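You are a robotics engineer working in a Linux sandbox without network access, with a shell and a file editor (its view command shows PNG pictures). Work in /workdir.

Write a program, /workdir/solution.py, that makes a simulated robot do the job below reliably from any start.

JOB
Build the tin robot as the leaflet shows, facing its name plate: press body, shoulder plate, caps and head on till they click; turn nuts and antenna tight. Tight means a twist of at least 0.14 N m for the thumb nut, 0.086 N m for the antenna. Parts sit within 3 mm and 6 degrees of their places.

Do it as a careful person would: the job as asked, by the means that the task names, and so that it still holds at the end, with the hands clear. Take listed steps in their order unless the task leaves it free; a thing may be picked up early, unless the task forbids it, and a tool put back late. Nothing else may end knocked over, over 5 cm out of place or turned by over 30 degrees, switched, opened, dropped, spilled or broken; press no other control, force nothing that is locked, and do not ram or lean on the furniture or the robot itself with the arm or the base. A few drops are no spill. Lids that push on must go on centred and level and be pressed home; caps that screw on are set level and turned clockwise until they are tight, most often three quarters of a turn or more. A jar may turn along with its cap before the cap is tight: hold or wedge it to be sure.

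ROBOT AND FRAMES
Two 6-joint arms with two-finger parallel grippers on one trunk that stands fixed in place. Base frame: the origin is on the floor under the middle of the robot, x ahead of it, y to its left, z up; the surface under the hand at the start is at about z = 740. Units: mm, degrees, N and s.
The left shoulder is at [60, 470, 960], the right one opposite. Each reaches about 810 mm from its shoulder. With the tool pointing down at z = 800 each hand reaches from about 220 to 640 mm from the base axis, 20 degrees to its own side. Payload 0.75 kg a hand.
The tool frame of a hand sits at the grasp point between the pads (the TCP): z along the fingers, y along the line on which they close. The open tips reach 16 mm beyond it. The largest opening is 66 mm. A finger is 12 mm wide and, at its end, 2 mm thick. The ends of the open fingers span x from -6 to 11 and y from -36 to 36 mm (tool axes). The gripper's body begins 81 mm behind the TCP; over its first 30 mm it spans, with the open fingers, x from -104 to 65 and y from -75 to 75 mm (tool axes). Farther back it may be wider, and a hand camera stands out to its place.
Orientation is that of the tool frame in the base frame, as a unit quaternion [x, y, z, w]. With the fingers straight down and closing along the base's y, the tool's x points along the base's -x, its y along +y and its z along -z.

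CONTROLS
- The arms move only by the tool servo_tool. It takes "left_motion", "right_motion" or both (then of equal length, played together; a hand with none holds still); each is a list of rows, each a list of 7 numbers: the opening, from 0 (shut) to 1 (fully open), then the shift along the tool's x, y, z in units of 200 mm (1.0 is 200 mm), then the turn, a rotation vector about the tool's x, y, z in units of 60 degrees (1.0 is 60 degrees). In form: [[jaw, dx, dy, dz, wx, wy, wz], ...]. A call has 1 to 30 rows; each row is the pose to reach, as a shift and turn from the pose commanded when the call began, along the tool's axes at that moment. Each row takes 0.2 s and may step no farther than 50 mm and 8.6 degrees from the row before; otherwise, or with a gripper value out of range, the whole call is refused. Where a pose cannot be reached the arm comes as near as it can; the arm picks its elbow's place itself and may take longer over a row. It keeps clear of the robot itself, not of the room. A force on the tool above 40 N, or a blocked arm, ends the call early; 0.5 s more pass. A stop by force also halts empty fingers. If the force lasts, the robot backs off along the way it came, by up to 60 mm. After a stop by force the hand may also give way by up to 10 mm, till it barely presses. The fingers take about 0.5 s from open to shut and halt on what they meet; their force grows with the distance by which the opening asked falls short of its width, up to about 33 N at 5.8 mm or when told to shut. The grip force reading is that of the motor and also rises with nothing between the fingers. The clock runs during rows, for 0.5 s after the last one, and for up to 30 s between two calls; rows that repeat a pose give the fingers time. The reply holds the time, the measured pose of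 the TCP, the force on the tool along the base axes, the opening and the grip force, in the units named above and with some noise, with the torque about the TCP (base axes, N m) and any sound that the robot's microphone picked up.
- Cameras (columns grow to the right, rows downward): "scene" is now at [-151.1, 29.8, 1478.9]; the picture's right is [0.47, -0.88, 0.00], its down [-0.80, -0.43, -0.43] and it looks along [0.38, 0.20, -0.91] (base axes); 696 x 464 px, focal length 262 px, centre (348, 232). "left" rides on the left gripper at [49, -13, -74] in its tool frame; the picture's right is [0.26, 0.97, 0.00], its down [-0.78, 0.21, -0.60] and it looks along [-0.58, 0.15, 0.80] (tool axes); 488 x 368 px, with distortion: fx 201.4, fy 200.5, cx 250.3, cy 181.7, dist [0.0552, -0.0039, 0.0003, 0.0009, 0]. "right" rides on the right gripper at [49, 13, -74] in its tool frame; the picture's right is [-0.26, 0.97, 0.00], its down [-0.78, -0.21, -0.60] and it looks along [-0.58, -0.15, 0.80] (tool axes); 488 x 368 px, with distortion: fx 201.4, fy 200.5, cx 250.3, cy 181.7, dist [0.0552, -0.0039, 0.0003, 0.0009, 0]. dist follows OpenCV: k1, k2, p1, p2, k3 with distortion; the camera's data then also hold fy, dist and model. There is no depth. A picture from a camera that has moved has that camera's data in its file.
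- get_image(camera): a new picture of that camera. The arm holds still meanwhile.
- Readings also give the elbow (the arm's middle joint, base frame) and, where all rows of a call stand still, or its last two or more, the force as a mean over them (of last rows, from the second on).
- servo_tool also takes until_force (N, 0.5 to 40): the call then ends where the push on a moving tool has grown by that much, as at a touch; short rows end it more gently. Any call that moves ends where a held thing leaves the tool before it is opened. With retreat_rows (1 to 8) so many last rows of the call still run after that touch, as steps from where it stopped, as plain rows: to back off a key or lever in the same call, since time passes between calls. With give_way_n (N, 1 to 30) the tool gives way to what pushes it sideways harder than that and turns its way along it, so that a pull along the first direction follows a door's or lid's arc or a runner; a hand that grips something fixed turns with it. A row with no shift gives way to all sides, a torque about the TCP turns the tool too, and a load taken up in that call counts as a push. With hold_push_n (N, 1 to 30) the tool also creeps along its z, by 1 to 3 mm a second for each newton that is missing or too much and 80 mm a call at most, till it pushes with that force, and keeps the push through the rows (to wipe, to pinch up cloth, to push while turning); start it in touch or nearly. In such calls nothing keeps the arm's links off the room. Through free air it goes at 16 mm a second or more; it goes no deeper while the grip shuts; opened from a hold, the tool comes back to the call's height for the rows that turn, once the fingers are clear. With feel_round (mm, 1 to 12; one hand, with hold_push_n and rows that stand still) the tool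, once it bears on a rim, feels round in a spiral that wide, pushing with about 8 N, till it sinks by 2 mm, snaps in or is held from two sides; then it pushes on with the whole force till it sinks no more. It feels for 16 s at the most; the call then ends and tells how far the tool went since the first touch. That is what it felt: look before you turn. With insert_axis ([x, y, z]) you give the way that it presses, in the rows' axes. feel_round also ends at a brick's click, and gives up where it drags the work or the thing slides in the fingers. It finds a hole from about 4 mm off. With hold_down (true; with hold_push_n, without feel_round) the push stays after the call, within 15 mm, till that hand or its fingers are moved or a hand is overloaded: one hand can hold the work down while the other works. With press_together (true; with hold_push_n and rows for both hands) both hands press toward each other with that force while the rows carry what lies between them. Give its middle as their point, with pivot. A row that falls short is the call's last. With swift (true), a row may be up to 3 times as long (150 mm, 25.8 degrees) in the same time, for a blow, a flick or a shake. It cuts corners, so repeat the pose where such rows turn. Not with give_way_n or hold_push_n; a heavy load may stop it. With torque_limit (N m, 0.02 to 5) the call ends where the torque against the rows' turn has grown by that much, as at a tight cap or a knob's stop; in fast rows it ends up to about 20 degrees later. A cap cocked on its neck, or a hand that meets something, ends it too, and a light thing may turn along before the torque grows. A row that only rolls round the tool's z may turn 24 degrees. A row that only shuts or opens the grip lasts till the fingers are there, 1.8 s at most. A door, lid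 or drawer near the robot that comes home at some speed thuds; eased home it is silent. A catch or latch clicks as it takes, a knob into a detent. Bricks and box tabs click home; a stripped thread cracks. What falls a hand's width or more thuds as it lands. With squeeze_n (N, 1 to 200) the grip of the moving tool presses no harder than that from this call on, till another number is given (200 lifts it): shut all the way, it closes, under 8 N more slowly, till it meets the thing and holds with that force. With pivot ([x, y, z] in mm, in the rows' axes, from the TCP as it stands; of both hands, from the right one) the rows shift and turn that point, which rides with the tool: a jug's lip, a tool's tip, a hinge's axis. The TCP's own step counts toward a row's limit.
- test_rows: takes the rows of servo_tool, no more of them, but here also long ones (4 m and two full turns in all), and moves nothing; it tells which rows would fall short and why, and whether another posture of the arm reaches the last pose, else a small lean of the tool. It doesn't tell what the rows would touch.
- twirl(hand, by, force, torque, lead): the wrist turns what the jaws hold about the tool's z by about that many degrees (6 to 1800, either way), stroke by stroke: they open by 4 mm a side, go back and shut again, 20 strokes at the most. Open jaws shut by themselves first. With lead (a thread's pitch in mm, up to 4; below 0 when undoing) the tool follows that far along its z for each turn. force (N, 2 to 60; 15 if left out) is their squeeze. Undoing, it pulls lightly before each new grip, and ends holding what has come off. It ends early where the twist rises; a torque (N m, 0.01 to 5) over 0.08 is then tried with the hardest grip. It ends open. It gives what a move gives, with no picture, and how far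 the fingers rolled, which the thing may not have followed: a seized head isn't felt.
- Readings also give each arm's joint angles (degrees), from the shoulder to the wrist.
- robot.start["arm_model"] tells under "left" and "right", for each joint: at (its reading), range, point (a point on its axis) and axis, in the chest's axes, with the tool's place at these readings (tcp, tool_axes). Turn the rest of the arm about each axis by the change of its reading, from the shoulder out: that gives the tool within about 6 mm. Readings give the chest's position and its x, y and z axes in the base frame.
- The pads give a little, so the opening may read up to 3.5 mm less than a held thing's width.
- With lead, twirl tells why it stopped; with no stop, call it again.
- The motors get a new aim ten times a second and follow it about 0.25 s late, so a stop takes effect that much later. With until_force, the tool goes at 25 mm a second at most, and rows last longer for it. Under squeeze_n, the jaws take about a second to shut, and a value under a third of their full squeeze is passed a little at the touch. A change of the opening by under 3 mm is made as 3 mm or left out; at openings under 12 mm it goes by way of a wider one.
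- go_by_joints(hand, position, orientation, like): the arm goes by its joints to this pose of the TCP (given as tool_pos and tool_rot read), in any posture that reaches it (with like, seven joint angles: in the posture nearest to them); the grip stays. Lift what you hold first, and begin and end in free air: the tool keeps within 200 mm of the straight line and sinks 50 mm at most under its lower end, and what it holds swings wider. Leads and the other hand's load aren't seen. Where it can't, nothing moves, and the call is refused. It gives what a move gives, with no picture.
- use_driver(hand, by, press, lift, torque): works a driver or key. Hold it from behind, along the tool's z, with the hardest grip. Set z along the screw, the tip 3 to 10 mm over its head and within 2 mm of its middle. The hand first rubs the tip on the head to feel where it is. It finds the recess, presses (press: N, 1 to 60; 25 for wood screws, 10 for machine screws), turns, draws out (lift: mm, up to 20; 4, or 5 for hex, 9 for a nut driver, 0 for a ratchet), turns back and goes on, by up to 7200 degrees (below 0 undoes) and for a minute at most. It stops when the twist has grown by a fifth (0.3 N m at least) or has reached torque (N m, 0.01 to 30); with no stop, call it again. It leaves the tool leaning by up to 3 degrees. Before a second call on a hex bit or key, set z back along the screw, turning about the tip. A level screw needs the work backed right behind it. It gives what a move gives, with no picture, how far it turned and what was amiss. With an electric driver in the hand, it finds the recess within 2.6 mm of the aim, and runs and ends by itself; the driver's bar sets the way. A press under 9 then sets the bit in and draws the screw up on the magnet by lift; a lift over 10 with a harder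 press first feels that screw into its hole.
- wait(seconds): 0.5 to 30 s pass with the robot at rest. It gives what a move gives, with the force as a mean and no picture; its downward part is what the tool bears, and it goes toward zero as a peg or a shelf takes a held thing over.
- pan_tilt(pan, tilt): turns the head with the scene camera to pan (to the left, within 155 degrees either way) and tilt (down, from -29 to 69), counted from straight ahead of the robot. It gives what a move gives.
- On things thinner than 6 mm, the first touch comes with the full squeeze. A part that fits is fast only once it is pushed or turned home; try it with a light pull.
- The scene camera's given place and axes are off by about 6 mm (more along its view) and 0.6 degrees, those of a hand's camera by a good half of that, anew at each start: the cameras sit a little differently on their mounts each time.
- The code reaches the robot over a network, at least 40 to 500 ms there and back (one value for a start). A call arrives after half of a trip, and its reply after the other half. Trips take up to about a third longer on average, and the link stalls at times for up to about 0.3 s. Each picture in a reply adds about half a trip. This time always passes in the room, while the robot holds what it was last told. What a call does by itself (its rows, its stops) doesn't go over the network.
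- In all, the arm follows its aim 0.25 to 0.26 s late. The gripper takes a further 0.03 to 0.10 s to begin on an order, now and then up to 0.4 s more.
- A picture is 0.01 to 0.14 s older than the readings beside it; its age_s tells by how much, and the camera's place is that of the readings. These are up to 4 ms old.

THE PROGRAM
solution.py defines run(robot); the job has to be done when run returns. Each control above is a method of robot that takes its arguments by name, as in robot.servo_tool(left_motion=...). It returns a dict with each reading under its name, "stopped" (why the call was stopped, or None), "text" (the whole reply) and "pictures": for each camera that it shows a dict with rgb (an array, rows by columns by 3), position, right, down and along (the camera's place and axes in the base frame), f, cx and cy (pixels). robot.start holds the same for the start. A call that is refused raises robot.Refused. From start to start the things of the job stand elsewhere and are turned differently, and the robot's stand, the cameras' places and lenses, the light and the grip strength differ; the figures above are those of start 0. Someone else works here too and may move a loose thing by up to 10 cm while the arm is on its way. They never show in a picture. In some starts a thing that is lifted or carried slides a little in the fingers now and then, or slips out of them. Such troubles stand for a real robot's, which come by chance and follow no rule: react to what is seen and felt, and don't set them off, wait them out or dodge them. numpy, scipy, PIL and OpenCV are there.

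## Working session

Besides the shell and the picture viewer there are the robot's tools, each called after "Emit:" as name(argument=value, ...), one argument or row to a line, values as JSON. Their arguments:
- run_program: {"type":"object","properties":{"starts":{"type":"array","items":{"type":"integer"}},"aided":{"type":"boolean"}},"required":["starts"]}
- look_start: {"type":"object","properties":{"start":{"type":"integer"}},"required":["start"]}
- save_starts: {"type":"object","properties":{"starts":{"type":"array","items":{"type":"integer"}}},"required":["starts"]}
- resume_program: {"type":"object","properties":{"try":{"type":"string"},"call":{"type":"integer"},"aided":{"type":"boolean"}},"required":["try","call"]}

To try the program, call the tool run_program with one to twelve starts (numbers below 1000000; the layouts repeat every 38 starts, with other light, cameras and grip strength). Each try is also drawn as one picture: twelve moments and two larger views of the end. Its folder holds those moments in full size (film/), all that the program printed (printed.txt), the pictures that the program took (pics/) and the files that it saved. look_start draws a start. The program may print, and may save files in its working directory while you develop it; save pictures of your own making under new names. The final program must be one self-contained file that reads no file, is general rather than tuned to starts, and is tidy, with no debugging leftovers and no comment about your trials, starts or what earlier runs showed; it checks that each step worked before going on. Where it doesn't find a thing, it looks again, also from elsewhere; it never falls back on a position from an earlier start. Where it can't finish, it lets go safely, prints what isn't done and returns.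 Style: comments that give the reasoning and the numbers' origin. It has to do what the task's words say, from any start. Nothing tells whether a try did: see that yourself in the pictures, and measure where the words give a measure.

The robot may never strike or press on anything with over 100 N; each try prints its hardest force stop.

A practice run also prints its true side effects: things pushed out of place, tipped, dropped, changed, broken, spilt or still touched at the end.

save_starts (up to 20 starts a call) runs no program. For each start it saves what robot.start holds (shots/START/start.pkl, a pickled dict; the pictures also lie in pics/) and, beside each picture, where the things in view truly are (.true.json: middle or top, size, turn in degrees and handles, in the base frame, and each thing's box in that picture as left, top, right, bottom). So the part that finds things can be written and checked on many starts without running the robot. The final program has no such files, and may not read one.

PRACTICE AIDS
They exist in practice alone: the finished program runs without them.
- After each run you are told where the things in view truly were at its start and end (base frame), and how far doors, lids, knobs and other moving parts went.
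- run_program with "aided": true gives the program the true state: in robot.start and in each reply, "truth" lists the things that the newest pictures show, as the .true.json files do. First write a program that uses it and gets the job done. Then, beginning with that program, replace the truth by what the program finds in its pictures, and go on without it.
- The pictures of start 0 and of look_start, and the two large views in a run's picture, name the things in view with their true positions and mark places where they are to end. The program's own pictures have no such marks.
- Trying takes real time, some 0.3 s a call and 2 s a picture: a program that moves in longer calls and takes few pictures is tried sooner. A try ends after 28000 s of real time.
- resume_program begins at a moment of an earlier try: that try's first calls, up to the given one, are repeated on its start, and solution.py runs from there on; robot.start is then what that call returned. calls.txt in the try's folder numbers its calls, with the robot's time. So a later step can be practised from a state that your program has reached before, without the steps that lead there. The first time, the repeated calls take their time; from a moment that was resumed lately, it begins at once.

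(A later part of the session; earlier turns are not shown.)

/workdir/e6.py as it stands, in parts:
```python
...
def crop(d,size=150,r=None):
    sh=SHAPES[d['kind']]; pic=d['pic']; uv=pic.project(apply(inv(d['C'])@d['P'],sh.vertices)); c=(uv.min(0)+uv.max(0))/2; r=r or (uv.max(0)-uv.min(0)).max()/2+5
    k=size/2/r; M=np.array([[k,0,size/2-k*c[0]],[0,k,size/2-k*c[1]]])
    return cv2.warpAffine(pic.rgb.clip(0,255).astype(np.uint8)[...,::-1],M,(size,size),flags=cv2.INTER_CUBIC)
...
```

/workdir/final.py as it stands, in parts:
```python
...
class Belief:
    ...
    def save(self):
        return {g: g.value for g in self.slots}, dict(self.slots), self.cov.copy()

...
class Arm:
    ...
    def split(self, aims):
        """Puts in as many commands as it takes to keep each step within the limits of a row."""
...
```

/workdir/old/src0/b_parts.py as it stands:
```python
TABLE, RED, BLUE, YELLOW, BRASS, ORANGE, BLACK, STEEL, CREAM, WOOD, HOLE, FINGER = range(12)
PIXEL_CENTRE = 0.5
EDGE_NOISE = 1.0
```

View /workdir/ev080.png

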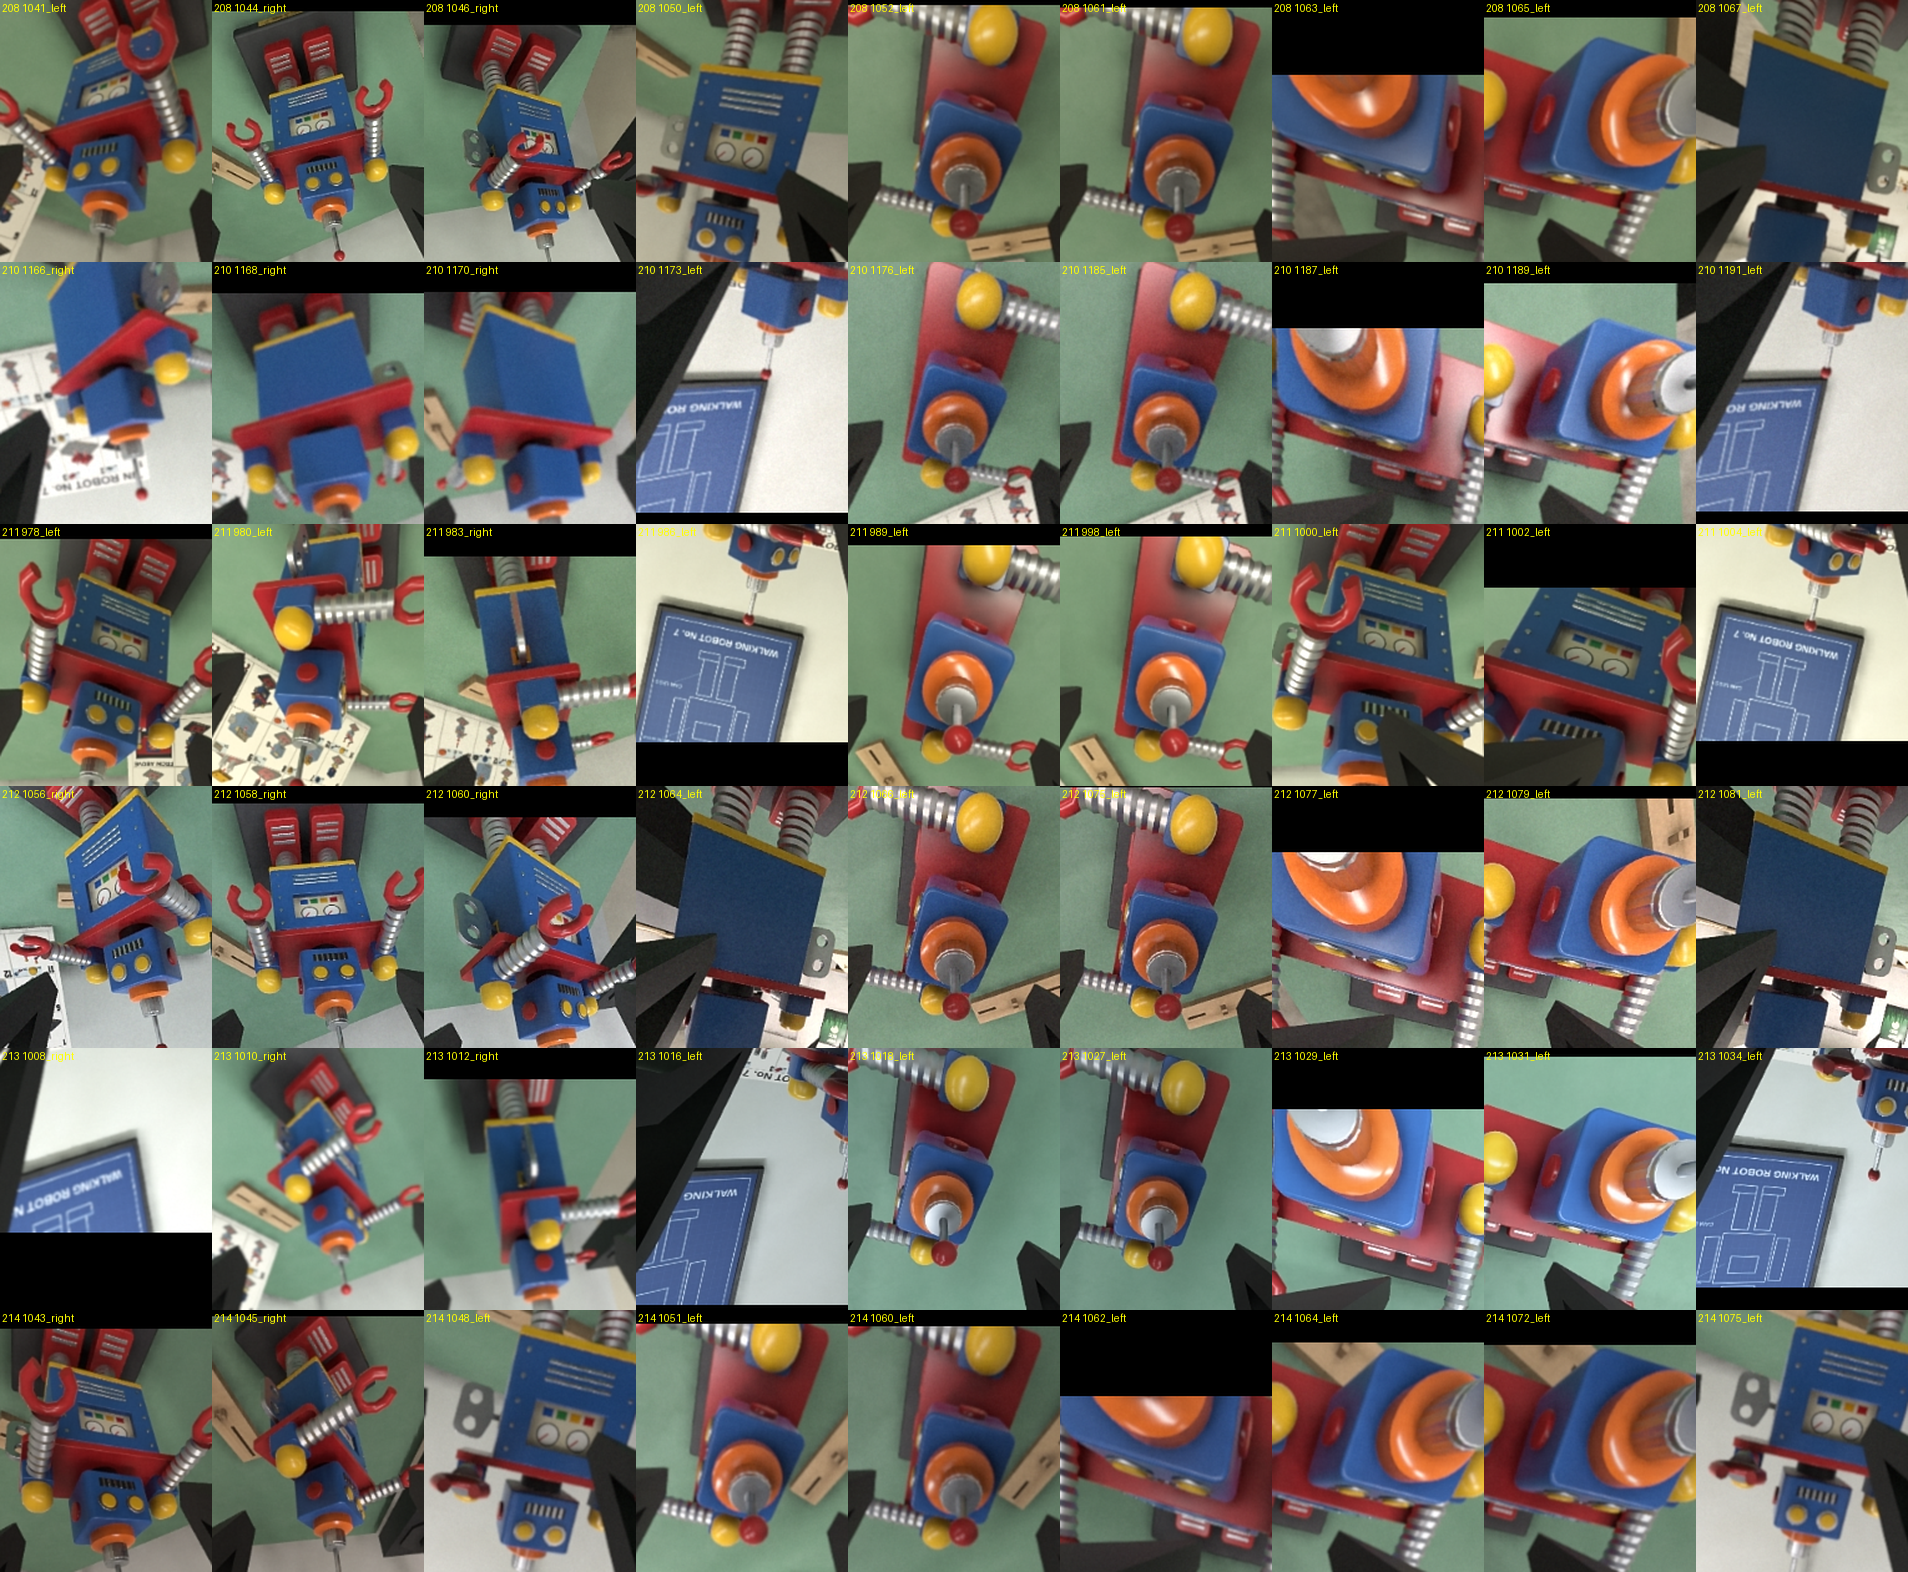

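```bash
cd /workdir && wc -l src/*.py && grep -n "'arm'" src/*.py | head -60 && ls runs/080_start210/film
```

```text
   232 src/a_geom.py
   148 src/b_parts.py
   364 src/c_vision.py
   111 src/d_kin.py
   252 src/e_arm.py
   330 src/f_scene.py
   487 src/g_find.py
   521 src/h_handle.py
   652 src/i_build.py
   209 src/j_job.py
  3306 total
src/b_parts.py:85:    'arm': Shape(box(20.8, 22.7, 0, 15.8, BLUE, corner=2.8), Mark(rect(8.9, 8.9), HOLE, shift(0, 0, 15.8)),
src/b_parts.py:97:TWINS = ('foot', 'leg', 'nut', 'arm', 'cap')
src/b_parts.py:110:SWINGING = ('head', 'arm')      # Their square holes leave them some 5 degrees of play each way.
src/b_parts.py:116:         'shoulder': [Z], 'arm': [Z, -Z] + [unit((s, -0.044, 0)) for s in BOTH],
src/h_handle.py:39:    'arm': [Grip((0, 0, 8.5), X, 20.8), Grip((0, -30, 8), X, 14.3, False)],
src/i_build.py:32:    + [('arm', 'shoulder', (s * 52, 0, 11.8), (23.6, 15.8)) for s in BOTH]
src/i_build.py:485:                   if abs(g.tilt) <= steepest and not g.skew and (g.grip.final or step.kind == 'arm')]
00_0s.png
01_100s.png
02_193s.png
03_390s.png
04_542s.png
05_795s.png
06_952s.png
07_1168s.png
08_1300s.png
09_1530s.png
10_1656s.png
11_1914s.png
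```

View /workdir/runs/080_start210/film.png

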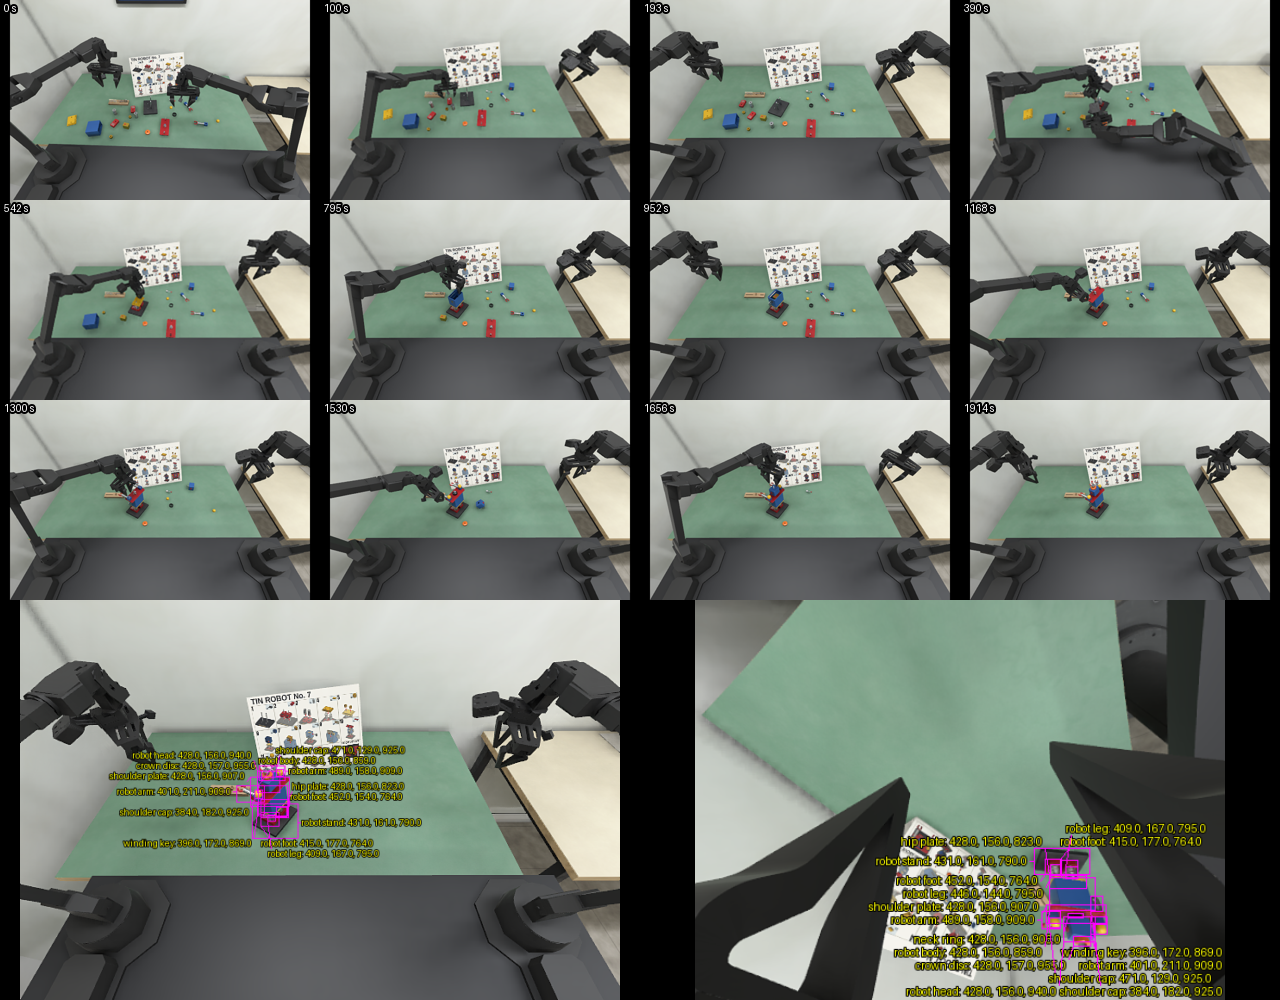

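```bash
cd /workdir && cat src/b_parts.py && ls runs/080_start210/pics | grep png | tail -70 | tr '\n' ' '
```

```text
# ---------------------------------------------------------------------------
# The parts, as measured in close pictures. Each frame has its origin in the
# middle of the part's bottom, z up, the robot's front toward -y and its key
# side toward +x. Outlines are up to 0.8 mm under size, as the edges are bevelled.
# ---------------------------------------------------------------------------

TABLE, RED, BLUE, YELLOW, ORANGE, BLACK, STEEL, CREAM, WOOD, HOLE, FINGER = range(11)
BRASS = YELLOW      # The cameras can not tell the two apart.
TABLE_Z = 740.0
PIXEL_CENTRE = 0.5
EDGE_NOISE = 1.0
SWELL, SLIDE = 0.4, 0.15
FOUND = 0.4
FRONT, REAR, RIGHT, LEFT, UNDER = turn(X, 90), turn(X, -90), turn(Y, 90), turn(Y, -90), turn(X, 180)
BOTH = (-1, 1)


def hole(diameter, x, y, z, weight=1.0):
    return Mark(circle(diameter / 2, 16), HOLE, shift(x, y, z), weight)


def wall(w, d, z0, z1, x, y):
    return box(w, d, z0, z1, BLUE, x, y, crease=0, outline=0)


def claw():
    a = np.array([-50, -20, 20, 60, 90, 120, 160, 200, 230]) * RAD
    outline = np.c_[np.cos(a), np.sin(a)] * 13.8 + [0, -65.4]
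    return Solid([(5, outline), (11, outline)], RED, crease=0, outline=0.3)


def dome(radius, z0, z1):
    a = np.array([0, 20, 40, 60, 80]) * RAD
    return [(0, radius)] + list(zip(z0 + (z1 - z0) * np.sin(a), radius * np.cos(a)))


def finger(side):
    """A finger with its pad at y = 0, in the tool's axes: a wedge, the bulge of its hinge, and its root."""
    mirror = np.diag([1.0, side, 1, 1])

    def section(x0, x1, y0, y1):
        return np.array([[x1, y1], [x0, y1], [x0, y0], [x1, y0]])

    root = section(-23, 24, 7.3, 25.8)
    return Shape(Solid([(-55, section(-26, 23, 6.8, 31)), (16.2, section(-1.3, 8.6, 0, 1.8))], FINGER, mirror, crease=0),
                 rod(19, 12, 25.8, FINGER, at=mirror @ shift(18, 0, -49.5) @ REAR, n=20, crease=0),
                 Solid([(-85, root), (-55, root)], FINGER, mirror, crease=0, outline=0))


FINGERS = {side: finger(side) for side in BOTH}
PALM = Shape(box(74, 150, -115, -81, FINGER), box(70, 50, -140, -81, FINGER, x=-69), box(70, 70, -220, -115, FINGER),
             box(30, 50, -100, -68, FINGER, x=50))
# The robot's own deck in the base frame, as far as test_rows reports it.
DECK = Shape(box(600, 1200, 0, 837, BLACK, x=-121))
# The leaflet leans back by 30 degrees from its foot line, which lies along y; its prop is behind it.
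LEAFLET = Shape(Solid([(0, rect(230, 440) + [110, 0]), (270, rect(8, 440) + [154, 0])], CREAM))
SHAPES = {
    'stand': Shape(box(129.1, 99.2, 2.5, 14.7, BLACK, corner=2, crease=0.3),
                   *[rod(5.6, 15, 100, STEEL, s * 22, 6, n=12) for s in BOTH],
                   *[rod(4.5, 15, 24, STEEL, s * 22, -18, n=12, outline=0.5) for s in BOTH]),
    'foot': Shape(box(31.4, 56.4, 0.6, 16, RED, corner=4.7), hole(7, 0, 11.6, 16), Mark(circle(3.5, 16), HOLE, shift(0, 11.6, 0.6) @ UNDER),
                  *[Mark(rect(22, 3), STEEL, shift(0, y, 16.3)) for y in (-9, -15, -21)]),
    'leg': Shape(rod(24, 0.5, 46, STEEL, crease=1), hole(6.7, 0, 0, 46), Mark(circle(3.35, 16), HOLE, shift(0, 0, 0.5) @ UNDER)),
    'hip': Shape(box(80, 56, 0, 4.3, YELLOW, corner=1), box(69, 45.1, 4.3, 11, YELLOW),
                 *[Mark(circle(3.35, 16), HOLE, shift(s * 22) @ face) for s in BOTH for face in (shift(0, 0, 11), UNDER)]),
    'nut': Shape(rod(19.4, 0.4, 14, BRASS), hole(6.5, 0, 0, 14), Mark(circle(3.25, 16), HOLE, shift(0, 0, 0.4) @ UNDER)),
    'body': Shape(box(80, 56, 0, 72, BLUE, corner=3, hides=False), wall(74, 50, 26, 45.4, 0, 0), wall(74, 8.5, 45, 65, 0, -20.4),
                  *[wall(78, 3.8, 0, 72, 0, s * 26) for s in BOTH], *[wall(3.8, 54, 0, 72, s * 38, 0) for s in BOTH],
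                  Mark(rect(12.6, 12.6), BRASS, shift(40, 3.8, 47.5) @ RIGHT), Mark(rect(12, 12), BLACK, shift(40.2, 3.8, 47.5) @ RIGHT, 0),
                  Mark(rect(72.2, 48.4), BLUE, shift(0, 0, 72), 0.5), Mark(rect(72.2, 48.4), BLUE, UNDER, 0.5)),
    'motor': Shape(box(35.2, 25.3, 0.2, 34, BRASS), Mark(np.array([[2, -6], [14.2, 0], [2, 6]]), RED, shift(0, 0, 34)),
                   Mark(rect(5.7, 5.7), HOLE, shift(17.7, 0, 18.5) @ RIGHT),
                   Mark(circle(10), STEEL, shift(-6.2, -12.8, 18.8) @ FRONT, 0), Mark(circle(5.8), RED, shift(9.3, -12.8, 11) @ FRONT, 0)),
    'key': Shape(box(25.4, 36, -1.9, 1.9, STEEL, corner=9.4, at=FRONT), box(42, 3.6, -1.8, 1.8, STEEL, x=-33.7)),
    'panel': Shape(box(55.8, 3.8, 0, 35.2, CREAM),
                   *[Mark(rect(6.4, 6.4), colour, shift(x, -2, 8.8) @ FRONT)
                     for x, colour in ((-13.3, RED), (-4.4, YELLOW), (13.3, BLUE))]),
    'rack': Shape(box(149.8, 44, 0, 14, WOOD, corner=1), box(7.5, 13.6, 14, 26.6, WOOD, 12.2, crease=0.2, outline=0.3)),
    'shoulder': Shape(box(124, 56, 6.2, 11.8, RED, corner=5), box(72, 48, 0, 6.2, RED, outline=0.3, crease=0),
                      *[box(8, 8, 11.8, 27.6, STEEL, s * 52) for s in BOTH],
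                      *[rod(5.2, 27.6, 35.4, STEEL, s * 52, n=12) for s in BOTH],
                      rod(18.5, 11.8, 21.1, STEEL), box(11.8, 11.8, 21.1, 32.8, STEEL)),
    'arm': Shape(box(20.8, 22.7, 0, 15.8, BLUE, corner=2.8), Mark(rect(8.9, 8.9), HOLE, shift(0, 0, 15.8)),
                 rod(14.3, 11.4, 54, STEEL, at=shift(0, 0, 8) @ FRONT, n=12, outline=0.4, crease=0), claw()),
    'cap': Shape(lathe(dome(10.5, 8.4, 15.8), YELLOW, crease=0), Mark(circle(3, 16), HOLE, UNDER, 0.5)),
    'ring': Shape(rod(29.8, 0.6, 10, BLACK), Mark(circle(10), BLACK, shift(0, 0, 10)), hole(19, 0, 0, 10.2, 0)),
    'head': Shape(box(47.8, 41.6, 0, 37, BLUE, corner=4.5), rod(5.3, 37, 54.8, STEEL, n=12),
                  *[rod(13.1, 23.9, 26.9, RED, at=shift(0, 0, 20.3) @ side, n=16) for side in (LEFT, RIGHT)],
                  Mark(rect(12.6, 12.6), HOLE, UNDER, 0.5)),
    'crown': Shape(lathe([(0, 15.7), (8.4, 15.7), (10, 13.8)], ORANGE), hole(6.1, 0, 0, 10), Mark(circle(3.05, 16), HOLE, UNDER)),
    'antenna': Shape(rod(17.4, 0.3, 13.6, STEEL), rod(2.8, 13.6, 38, STEEL, n=8, crease=0), ball(9.4, 41, RED),
                     Mark(circle(3.3, 16), HOLE, UNDER)),
}

TWINS = ('foot', 'leg', 'nut', 'arm', 'cap')
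RACKED = {'key': (55, 0, 23), 'panel': (-39.5, 0, 4)}       # Where these two stand in the rack's slot.
# After how many degrees about its z a part looks the same again; ROUND parts are tried in steps of 15.
ROUND = 15
REPEAT = {'stand': 360, 'leg': ROUND, 'nut': ROUND, 'cap': ROUND, 'ring': ROUND, 'crown': ROUND, 'antenna': ROUND,
          'hip': 180, 'shoulder': 180}
ENDS_ALIKE = ('leg', 'nut', 'ring')
# These keep their outlines through half turns about the given axes, so only their faces tell the ways apart.
HALF_TURNS = {'body': (X, Y, Z), 'head': (Z,), 'crown': (Y,)}
# The body's grille and keyhole, and the head's eyes: place, width, height, and a contrast in log R/B to the tin
# round about that is half way between that of plain tin with a glint and that of the patch seen at 75 degrees.
PATCHES = {'body': [(shift(0, -28, 14) @ FRONT, 40, 12, 0.11), (shift(40, 3.8, 47.5) @ RIGHT, 13, 13, 0.23)],
           'head': [(shift(0, -22, 24) @ FRONT, 34, 12, 0.28)]}
SWINGING = ('head', 'arm')      # Their square holes leave them some 5 degrees of play each way.
# The directions of each part that can be upward as it lies on the table, first the one in which such a kit is
# laid out. The antenna's ball sinks by 8 degrees; the head can also lie aslant on its rod's tip, and the key
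# can stand on its wing's rim and its shaft's tip, as an arm can on its claw's rim.
RESTS = {'stand': [Z], 'rack': [Z], 'foot': [Z, -Z, X, -X], 'leg': [Z, Y], 'hip': [Z, -Z], 'nut': [Z, Y],
         'body': [Y, Z, -Y, -Z, X, -X], 'motor': [Z, Y, -Y, X, -X, -Z], 'panel': [-Y, Y, Z],
         'shoulder': [Z], 'arm': [Z, -Z] + [unit((s, -0.044, 0)) for s in BOTH],
         'cap': [Z, Y, -Z], 'ring': [Z, Y], 'crown': [Z, -Z, Y],
         'head': [Y, -Y, Z, X, -X] + [unit(up) for s in BOTH for up in ((0, s, -1.02), (s, 0, -1.19))],
         'antenna': [turn(X, -8)[:3, 1], Z], 'key': [Y, turn(Y, 19)[:3, 2]]}


def half_turns(kind):
    middle = shift(*SHAPES[kind].centre)
    return [np.eye(4)] + [middle @ turn(axis, 180) @ inv(middle) for axis in HALF_TURNS.get(kind, ())]


def repeat(kind, up):
    """After how many degrees about the vertical the outline of a part that lies this way up is the same again."""
    if abs(up[2]) > 0.9 and kind in REPEAT:
        return REPEAT[kind]
    return 180 if kind in ENDS_ALIKE or any(abs(axis @ up) > 0.9 for axis in HALF_TURNS.get(kind, ())) else 360


def resting(shape, up):
    """The pose of a shape on the table, with its direction `up` upward and its middle over the origin."""
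    R = turn(np.cross(up, Z) if abs(up[2]) < 0.9999 else X, angle_between(up, Z))
    # The outlines of standing parts begin just above their bottoms, where the edges are bevelled.
    bottom = 0 if up[2] > 0.999 and shape.low[2] >= 0 else apply(R, shape.vertices)[:, 2].min()
    return shift(*-apply(R, shape.centre)[:2], TABLE_Z - bottom) @ R


def settled(shape, P):
    """Where a part comes to rest when it is let go at P: one that leans a little rocks upright."""
    up = P[2, :3]
    if not 0.9 < up[2] < 0.9999 or shape.low[2] < -1:
        return P
    R = turn(np.cross(P[:3, 2], Z), angle_between(up, Z)) @ P
    return pose([*P[:2, 3], TABLE_Z], R)
784_left.png 785_right.png 787_scene.png 791_right.png 795_right.png 797_right.png 805_left.png 809_left.png 811_left.png 814_left.png 815_right.png 819_left.png 820_right.png 823_left.png 824_right.png 826_scene.png 830_right.png 834_right.png 836_right.png 843_left.png 847_left.png 849_left.png 852_left.png 853_right.png 857_left.png 858_right.png 865_left.png 866_right.png 868_scene.png 872_right.png 876_right.png 878_right.png 885_left.png 889_left.png 891_left.png 894_left.png 895_right.png 898_left.png 899_right.png 904_left.png 905_right.png 907_scene.png 911_right.png 915_right.png 917_right.png 924_left.png 928_left.png 930_left.png 933_left.png 934_right.png 940_left.png 941_right.png 944_left.png 945_right.png 947_scene.png 951_right.png 955_right.png 957_right.png 964_left.png 968_left.png 974_left.png 975_scene.png 978_scene.png 980_left.png 982_left.png 984_left.png 987_right.png 991_right.png 993_right.png 999_left.png 
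```

```bash
cd /workdir && grep -n -i "left the tool\|stopped" runs/080_start210/calls.txt | cut -c1-220 | head -40; head -5 runs/080_start210/calls.txt | cut -c1-200
```

```text
1 4.6 s go_by_joints
2 6.0 s servo_tool
3 6.9 s go_by_joints
4 9.3 s servo_tool
5 10.4 s pan_tilt
```

```bash
cd /workdir && cat > mm.py <<'EOF'
import sys,glob,os
from PIL import Image,ImageDraw
out,d=sys.argv[1:3]; lo,hi=int(sys.argv[3]),int(sys.argv[4]); cam=sys.argv[5] if len(sys.argv)>5 else ''
pics=sorted(glob.glob(f'runs/{d}/pics/*.png'),key=lambda p:int(os.path.basename(p).split('_')[0]))
pics=[p for p in pics if lo<=int(os.path.basename(p).split('_')[0])<=hi and 'scene' not in p and cam in os.path.basename(p)]
w,h=325,245
n=6
W=Image.new('RGB',(w*n,h*((len(pics)+n-1)//n)))
for i,p in enumerate(pics):
    c=Image.open(p).convert('RGB').resize((w,h),Image.LANCZOS)
    ImageDraw.Draw(c).text((2,2),os.path.basename(p)[:-4],fill=(255,255,0))
    W.paste(c,(w*(i%n),h*(i//n)))
W.save(out); print(len(pics))
EOF
python mm.py m1.png 080_start210 720 870
```

```text
45
```

View /workdir/m1.png

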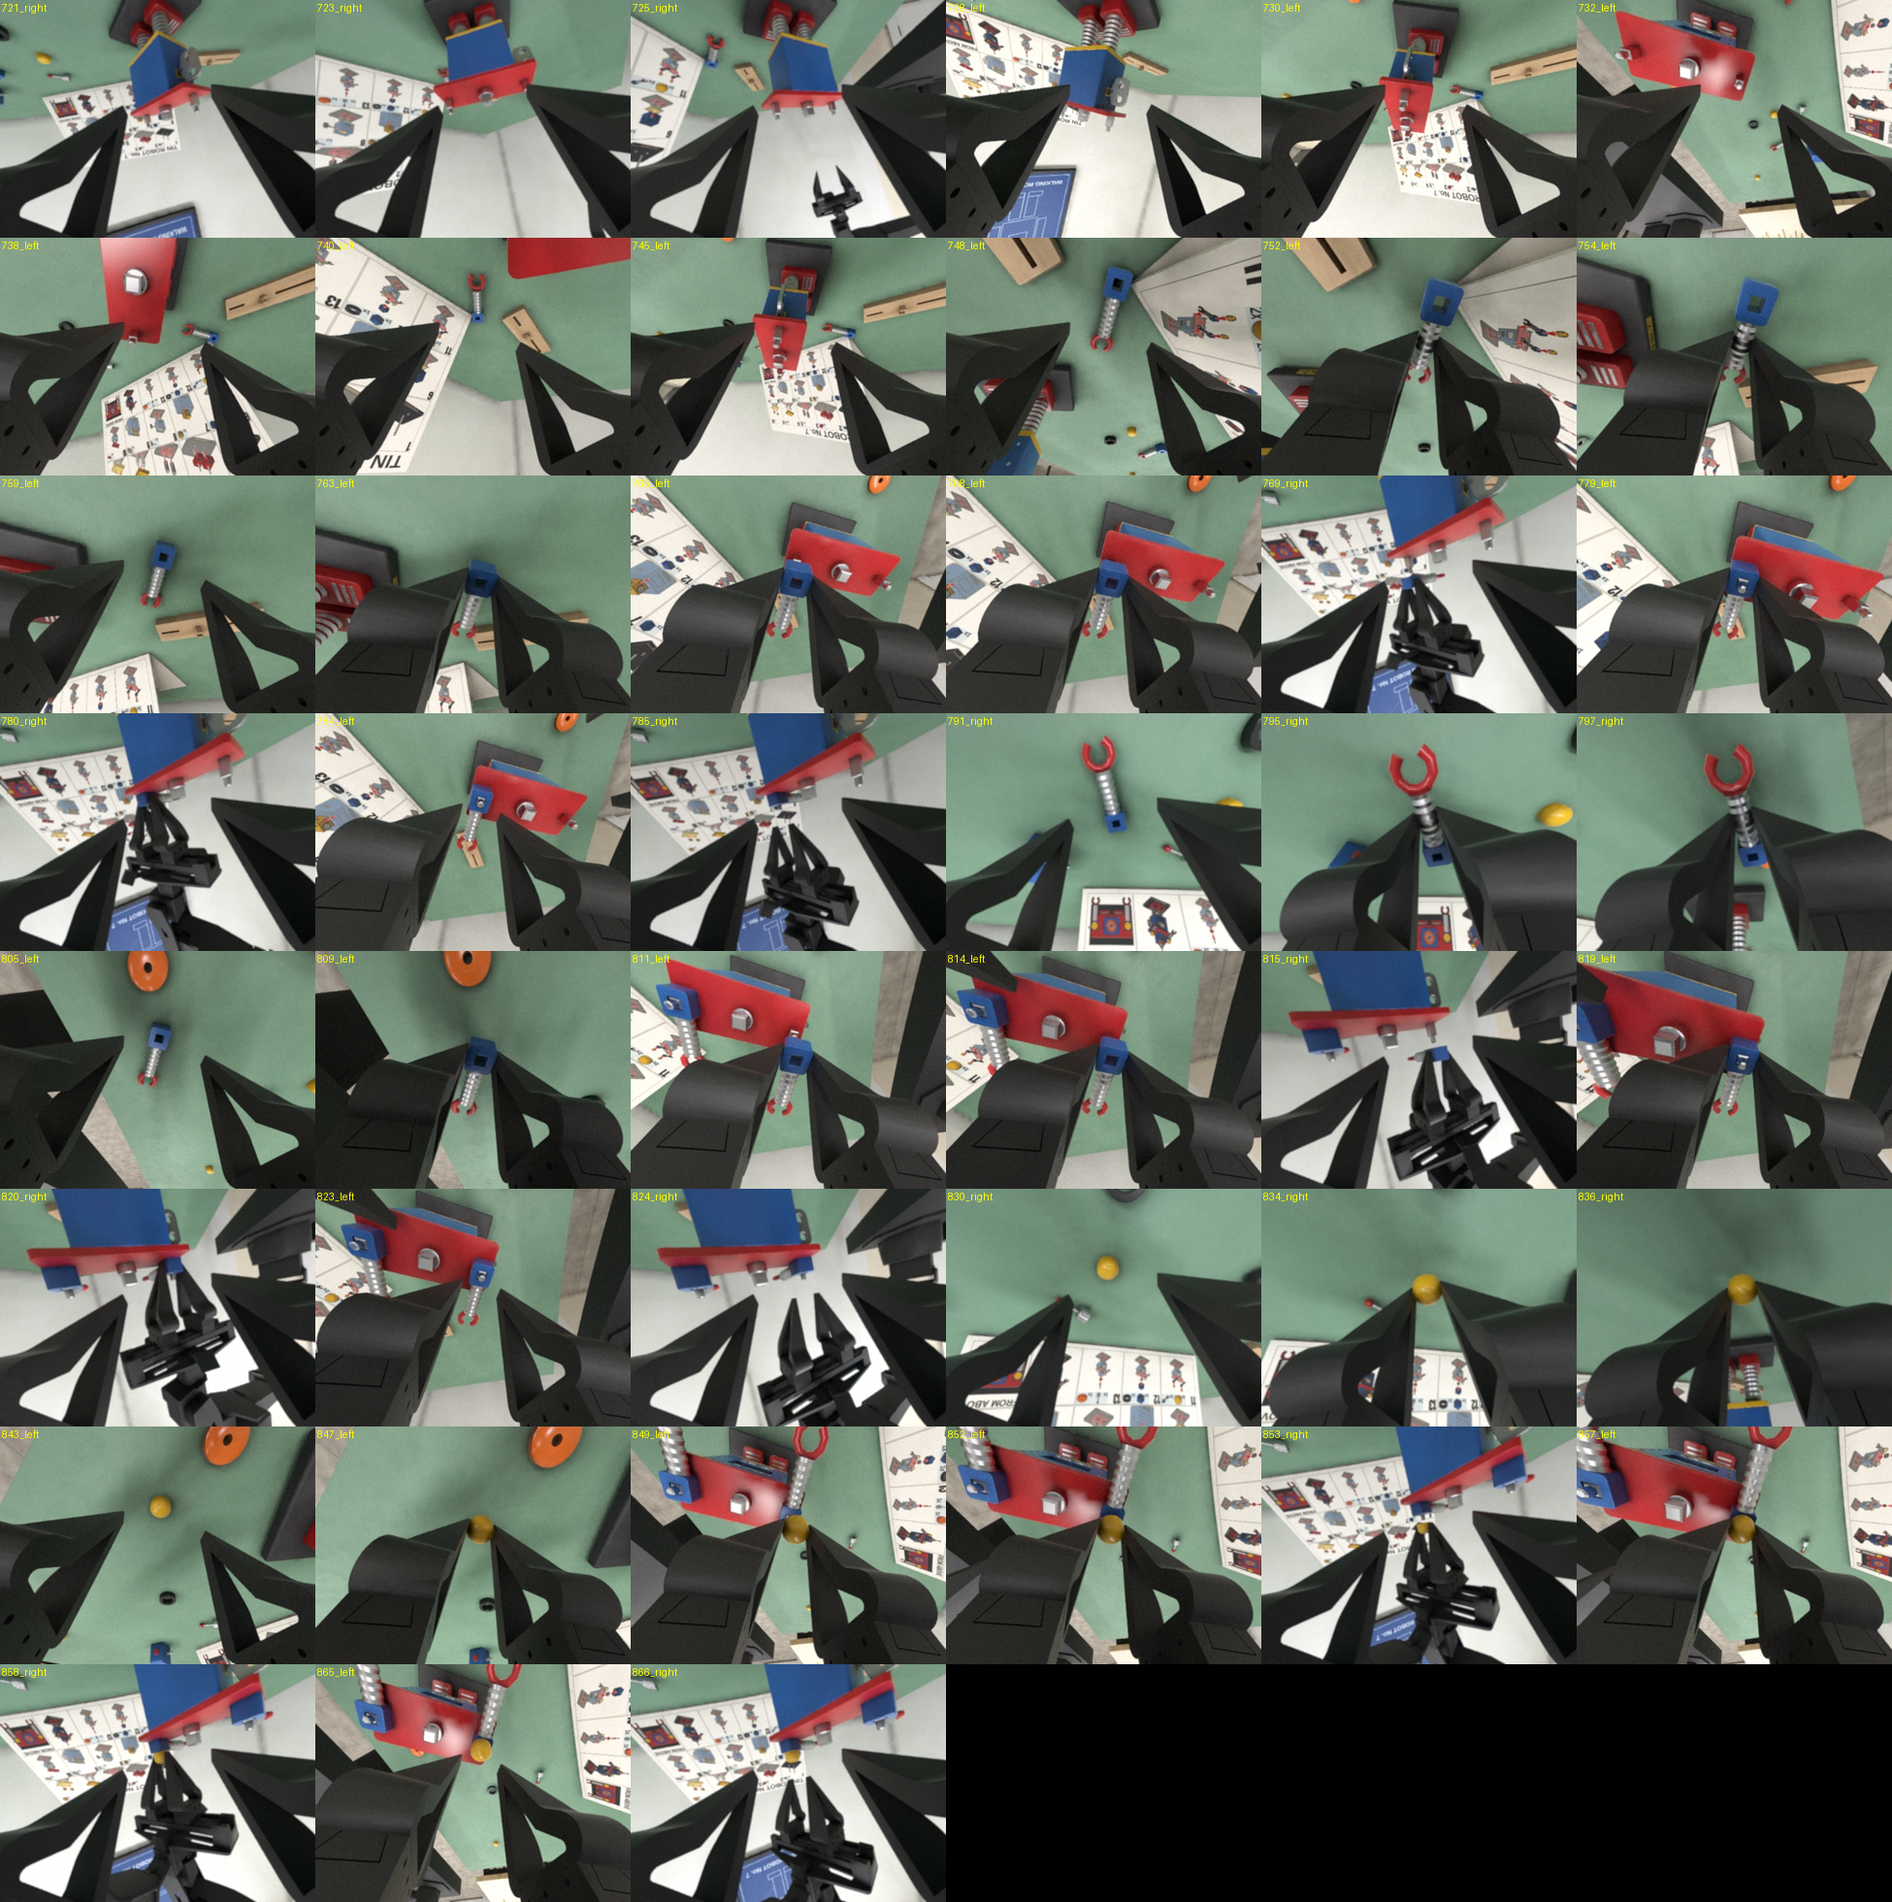

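```bash
cd /workdir && python - <<'EOF'
from PIL import Image,ImageDraw
d='runs/080_start210/pics/'
items=[('759_left',(190,70,310,230)),('805_left',(190,70,310,230)),('763_left',(190,100,310,260)),('809_left',(190,100,310,260)),('823_left',(20,20,320,250)),('852_left',(0,0,330,200))]
W=Image.new('RGB',(1900,1200))
x=0
for i,(n,b) in enumerate(items):
    im=Image.open(d+n+'.png').convert('RGB').crop(b)
    s=600/im.size[1]
    im=im.resize((int(im.size[0]*s),600),Image.LANCZOS)
    ImageDraw.Draw(im).text((2,2),n,fill=(255,255,0))
    if i==4: x=0
    W.paste(im,(x,600*(i>=4))); x+=im.size[0]
W.save('m2.png')
EOF
python mm.py m1.png 080_start210 672 720
```

```text
15
```

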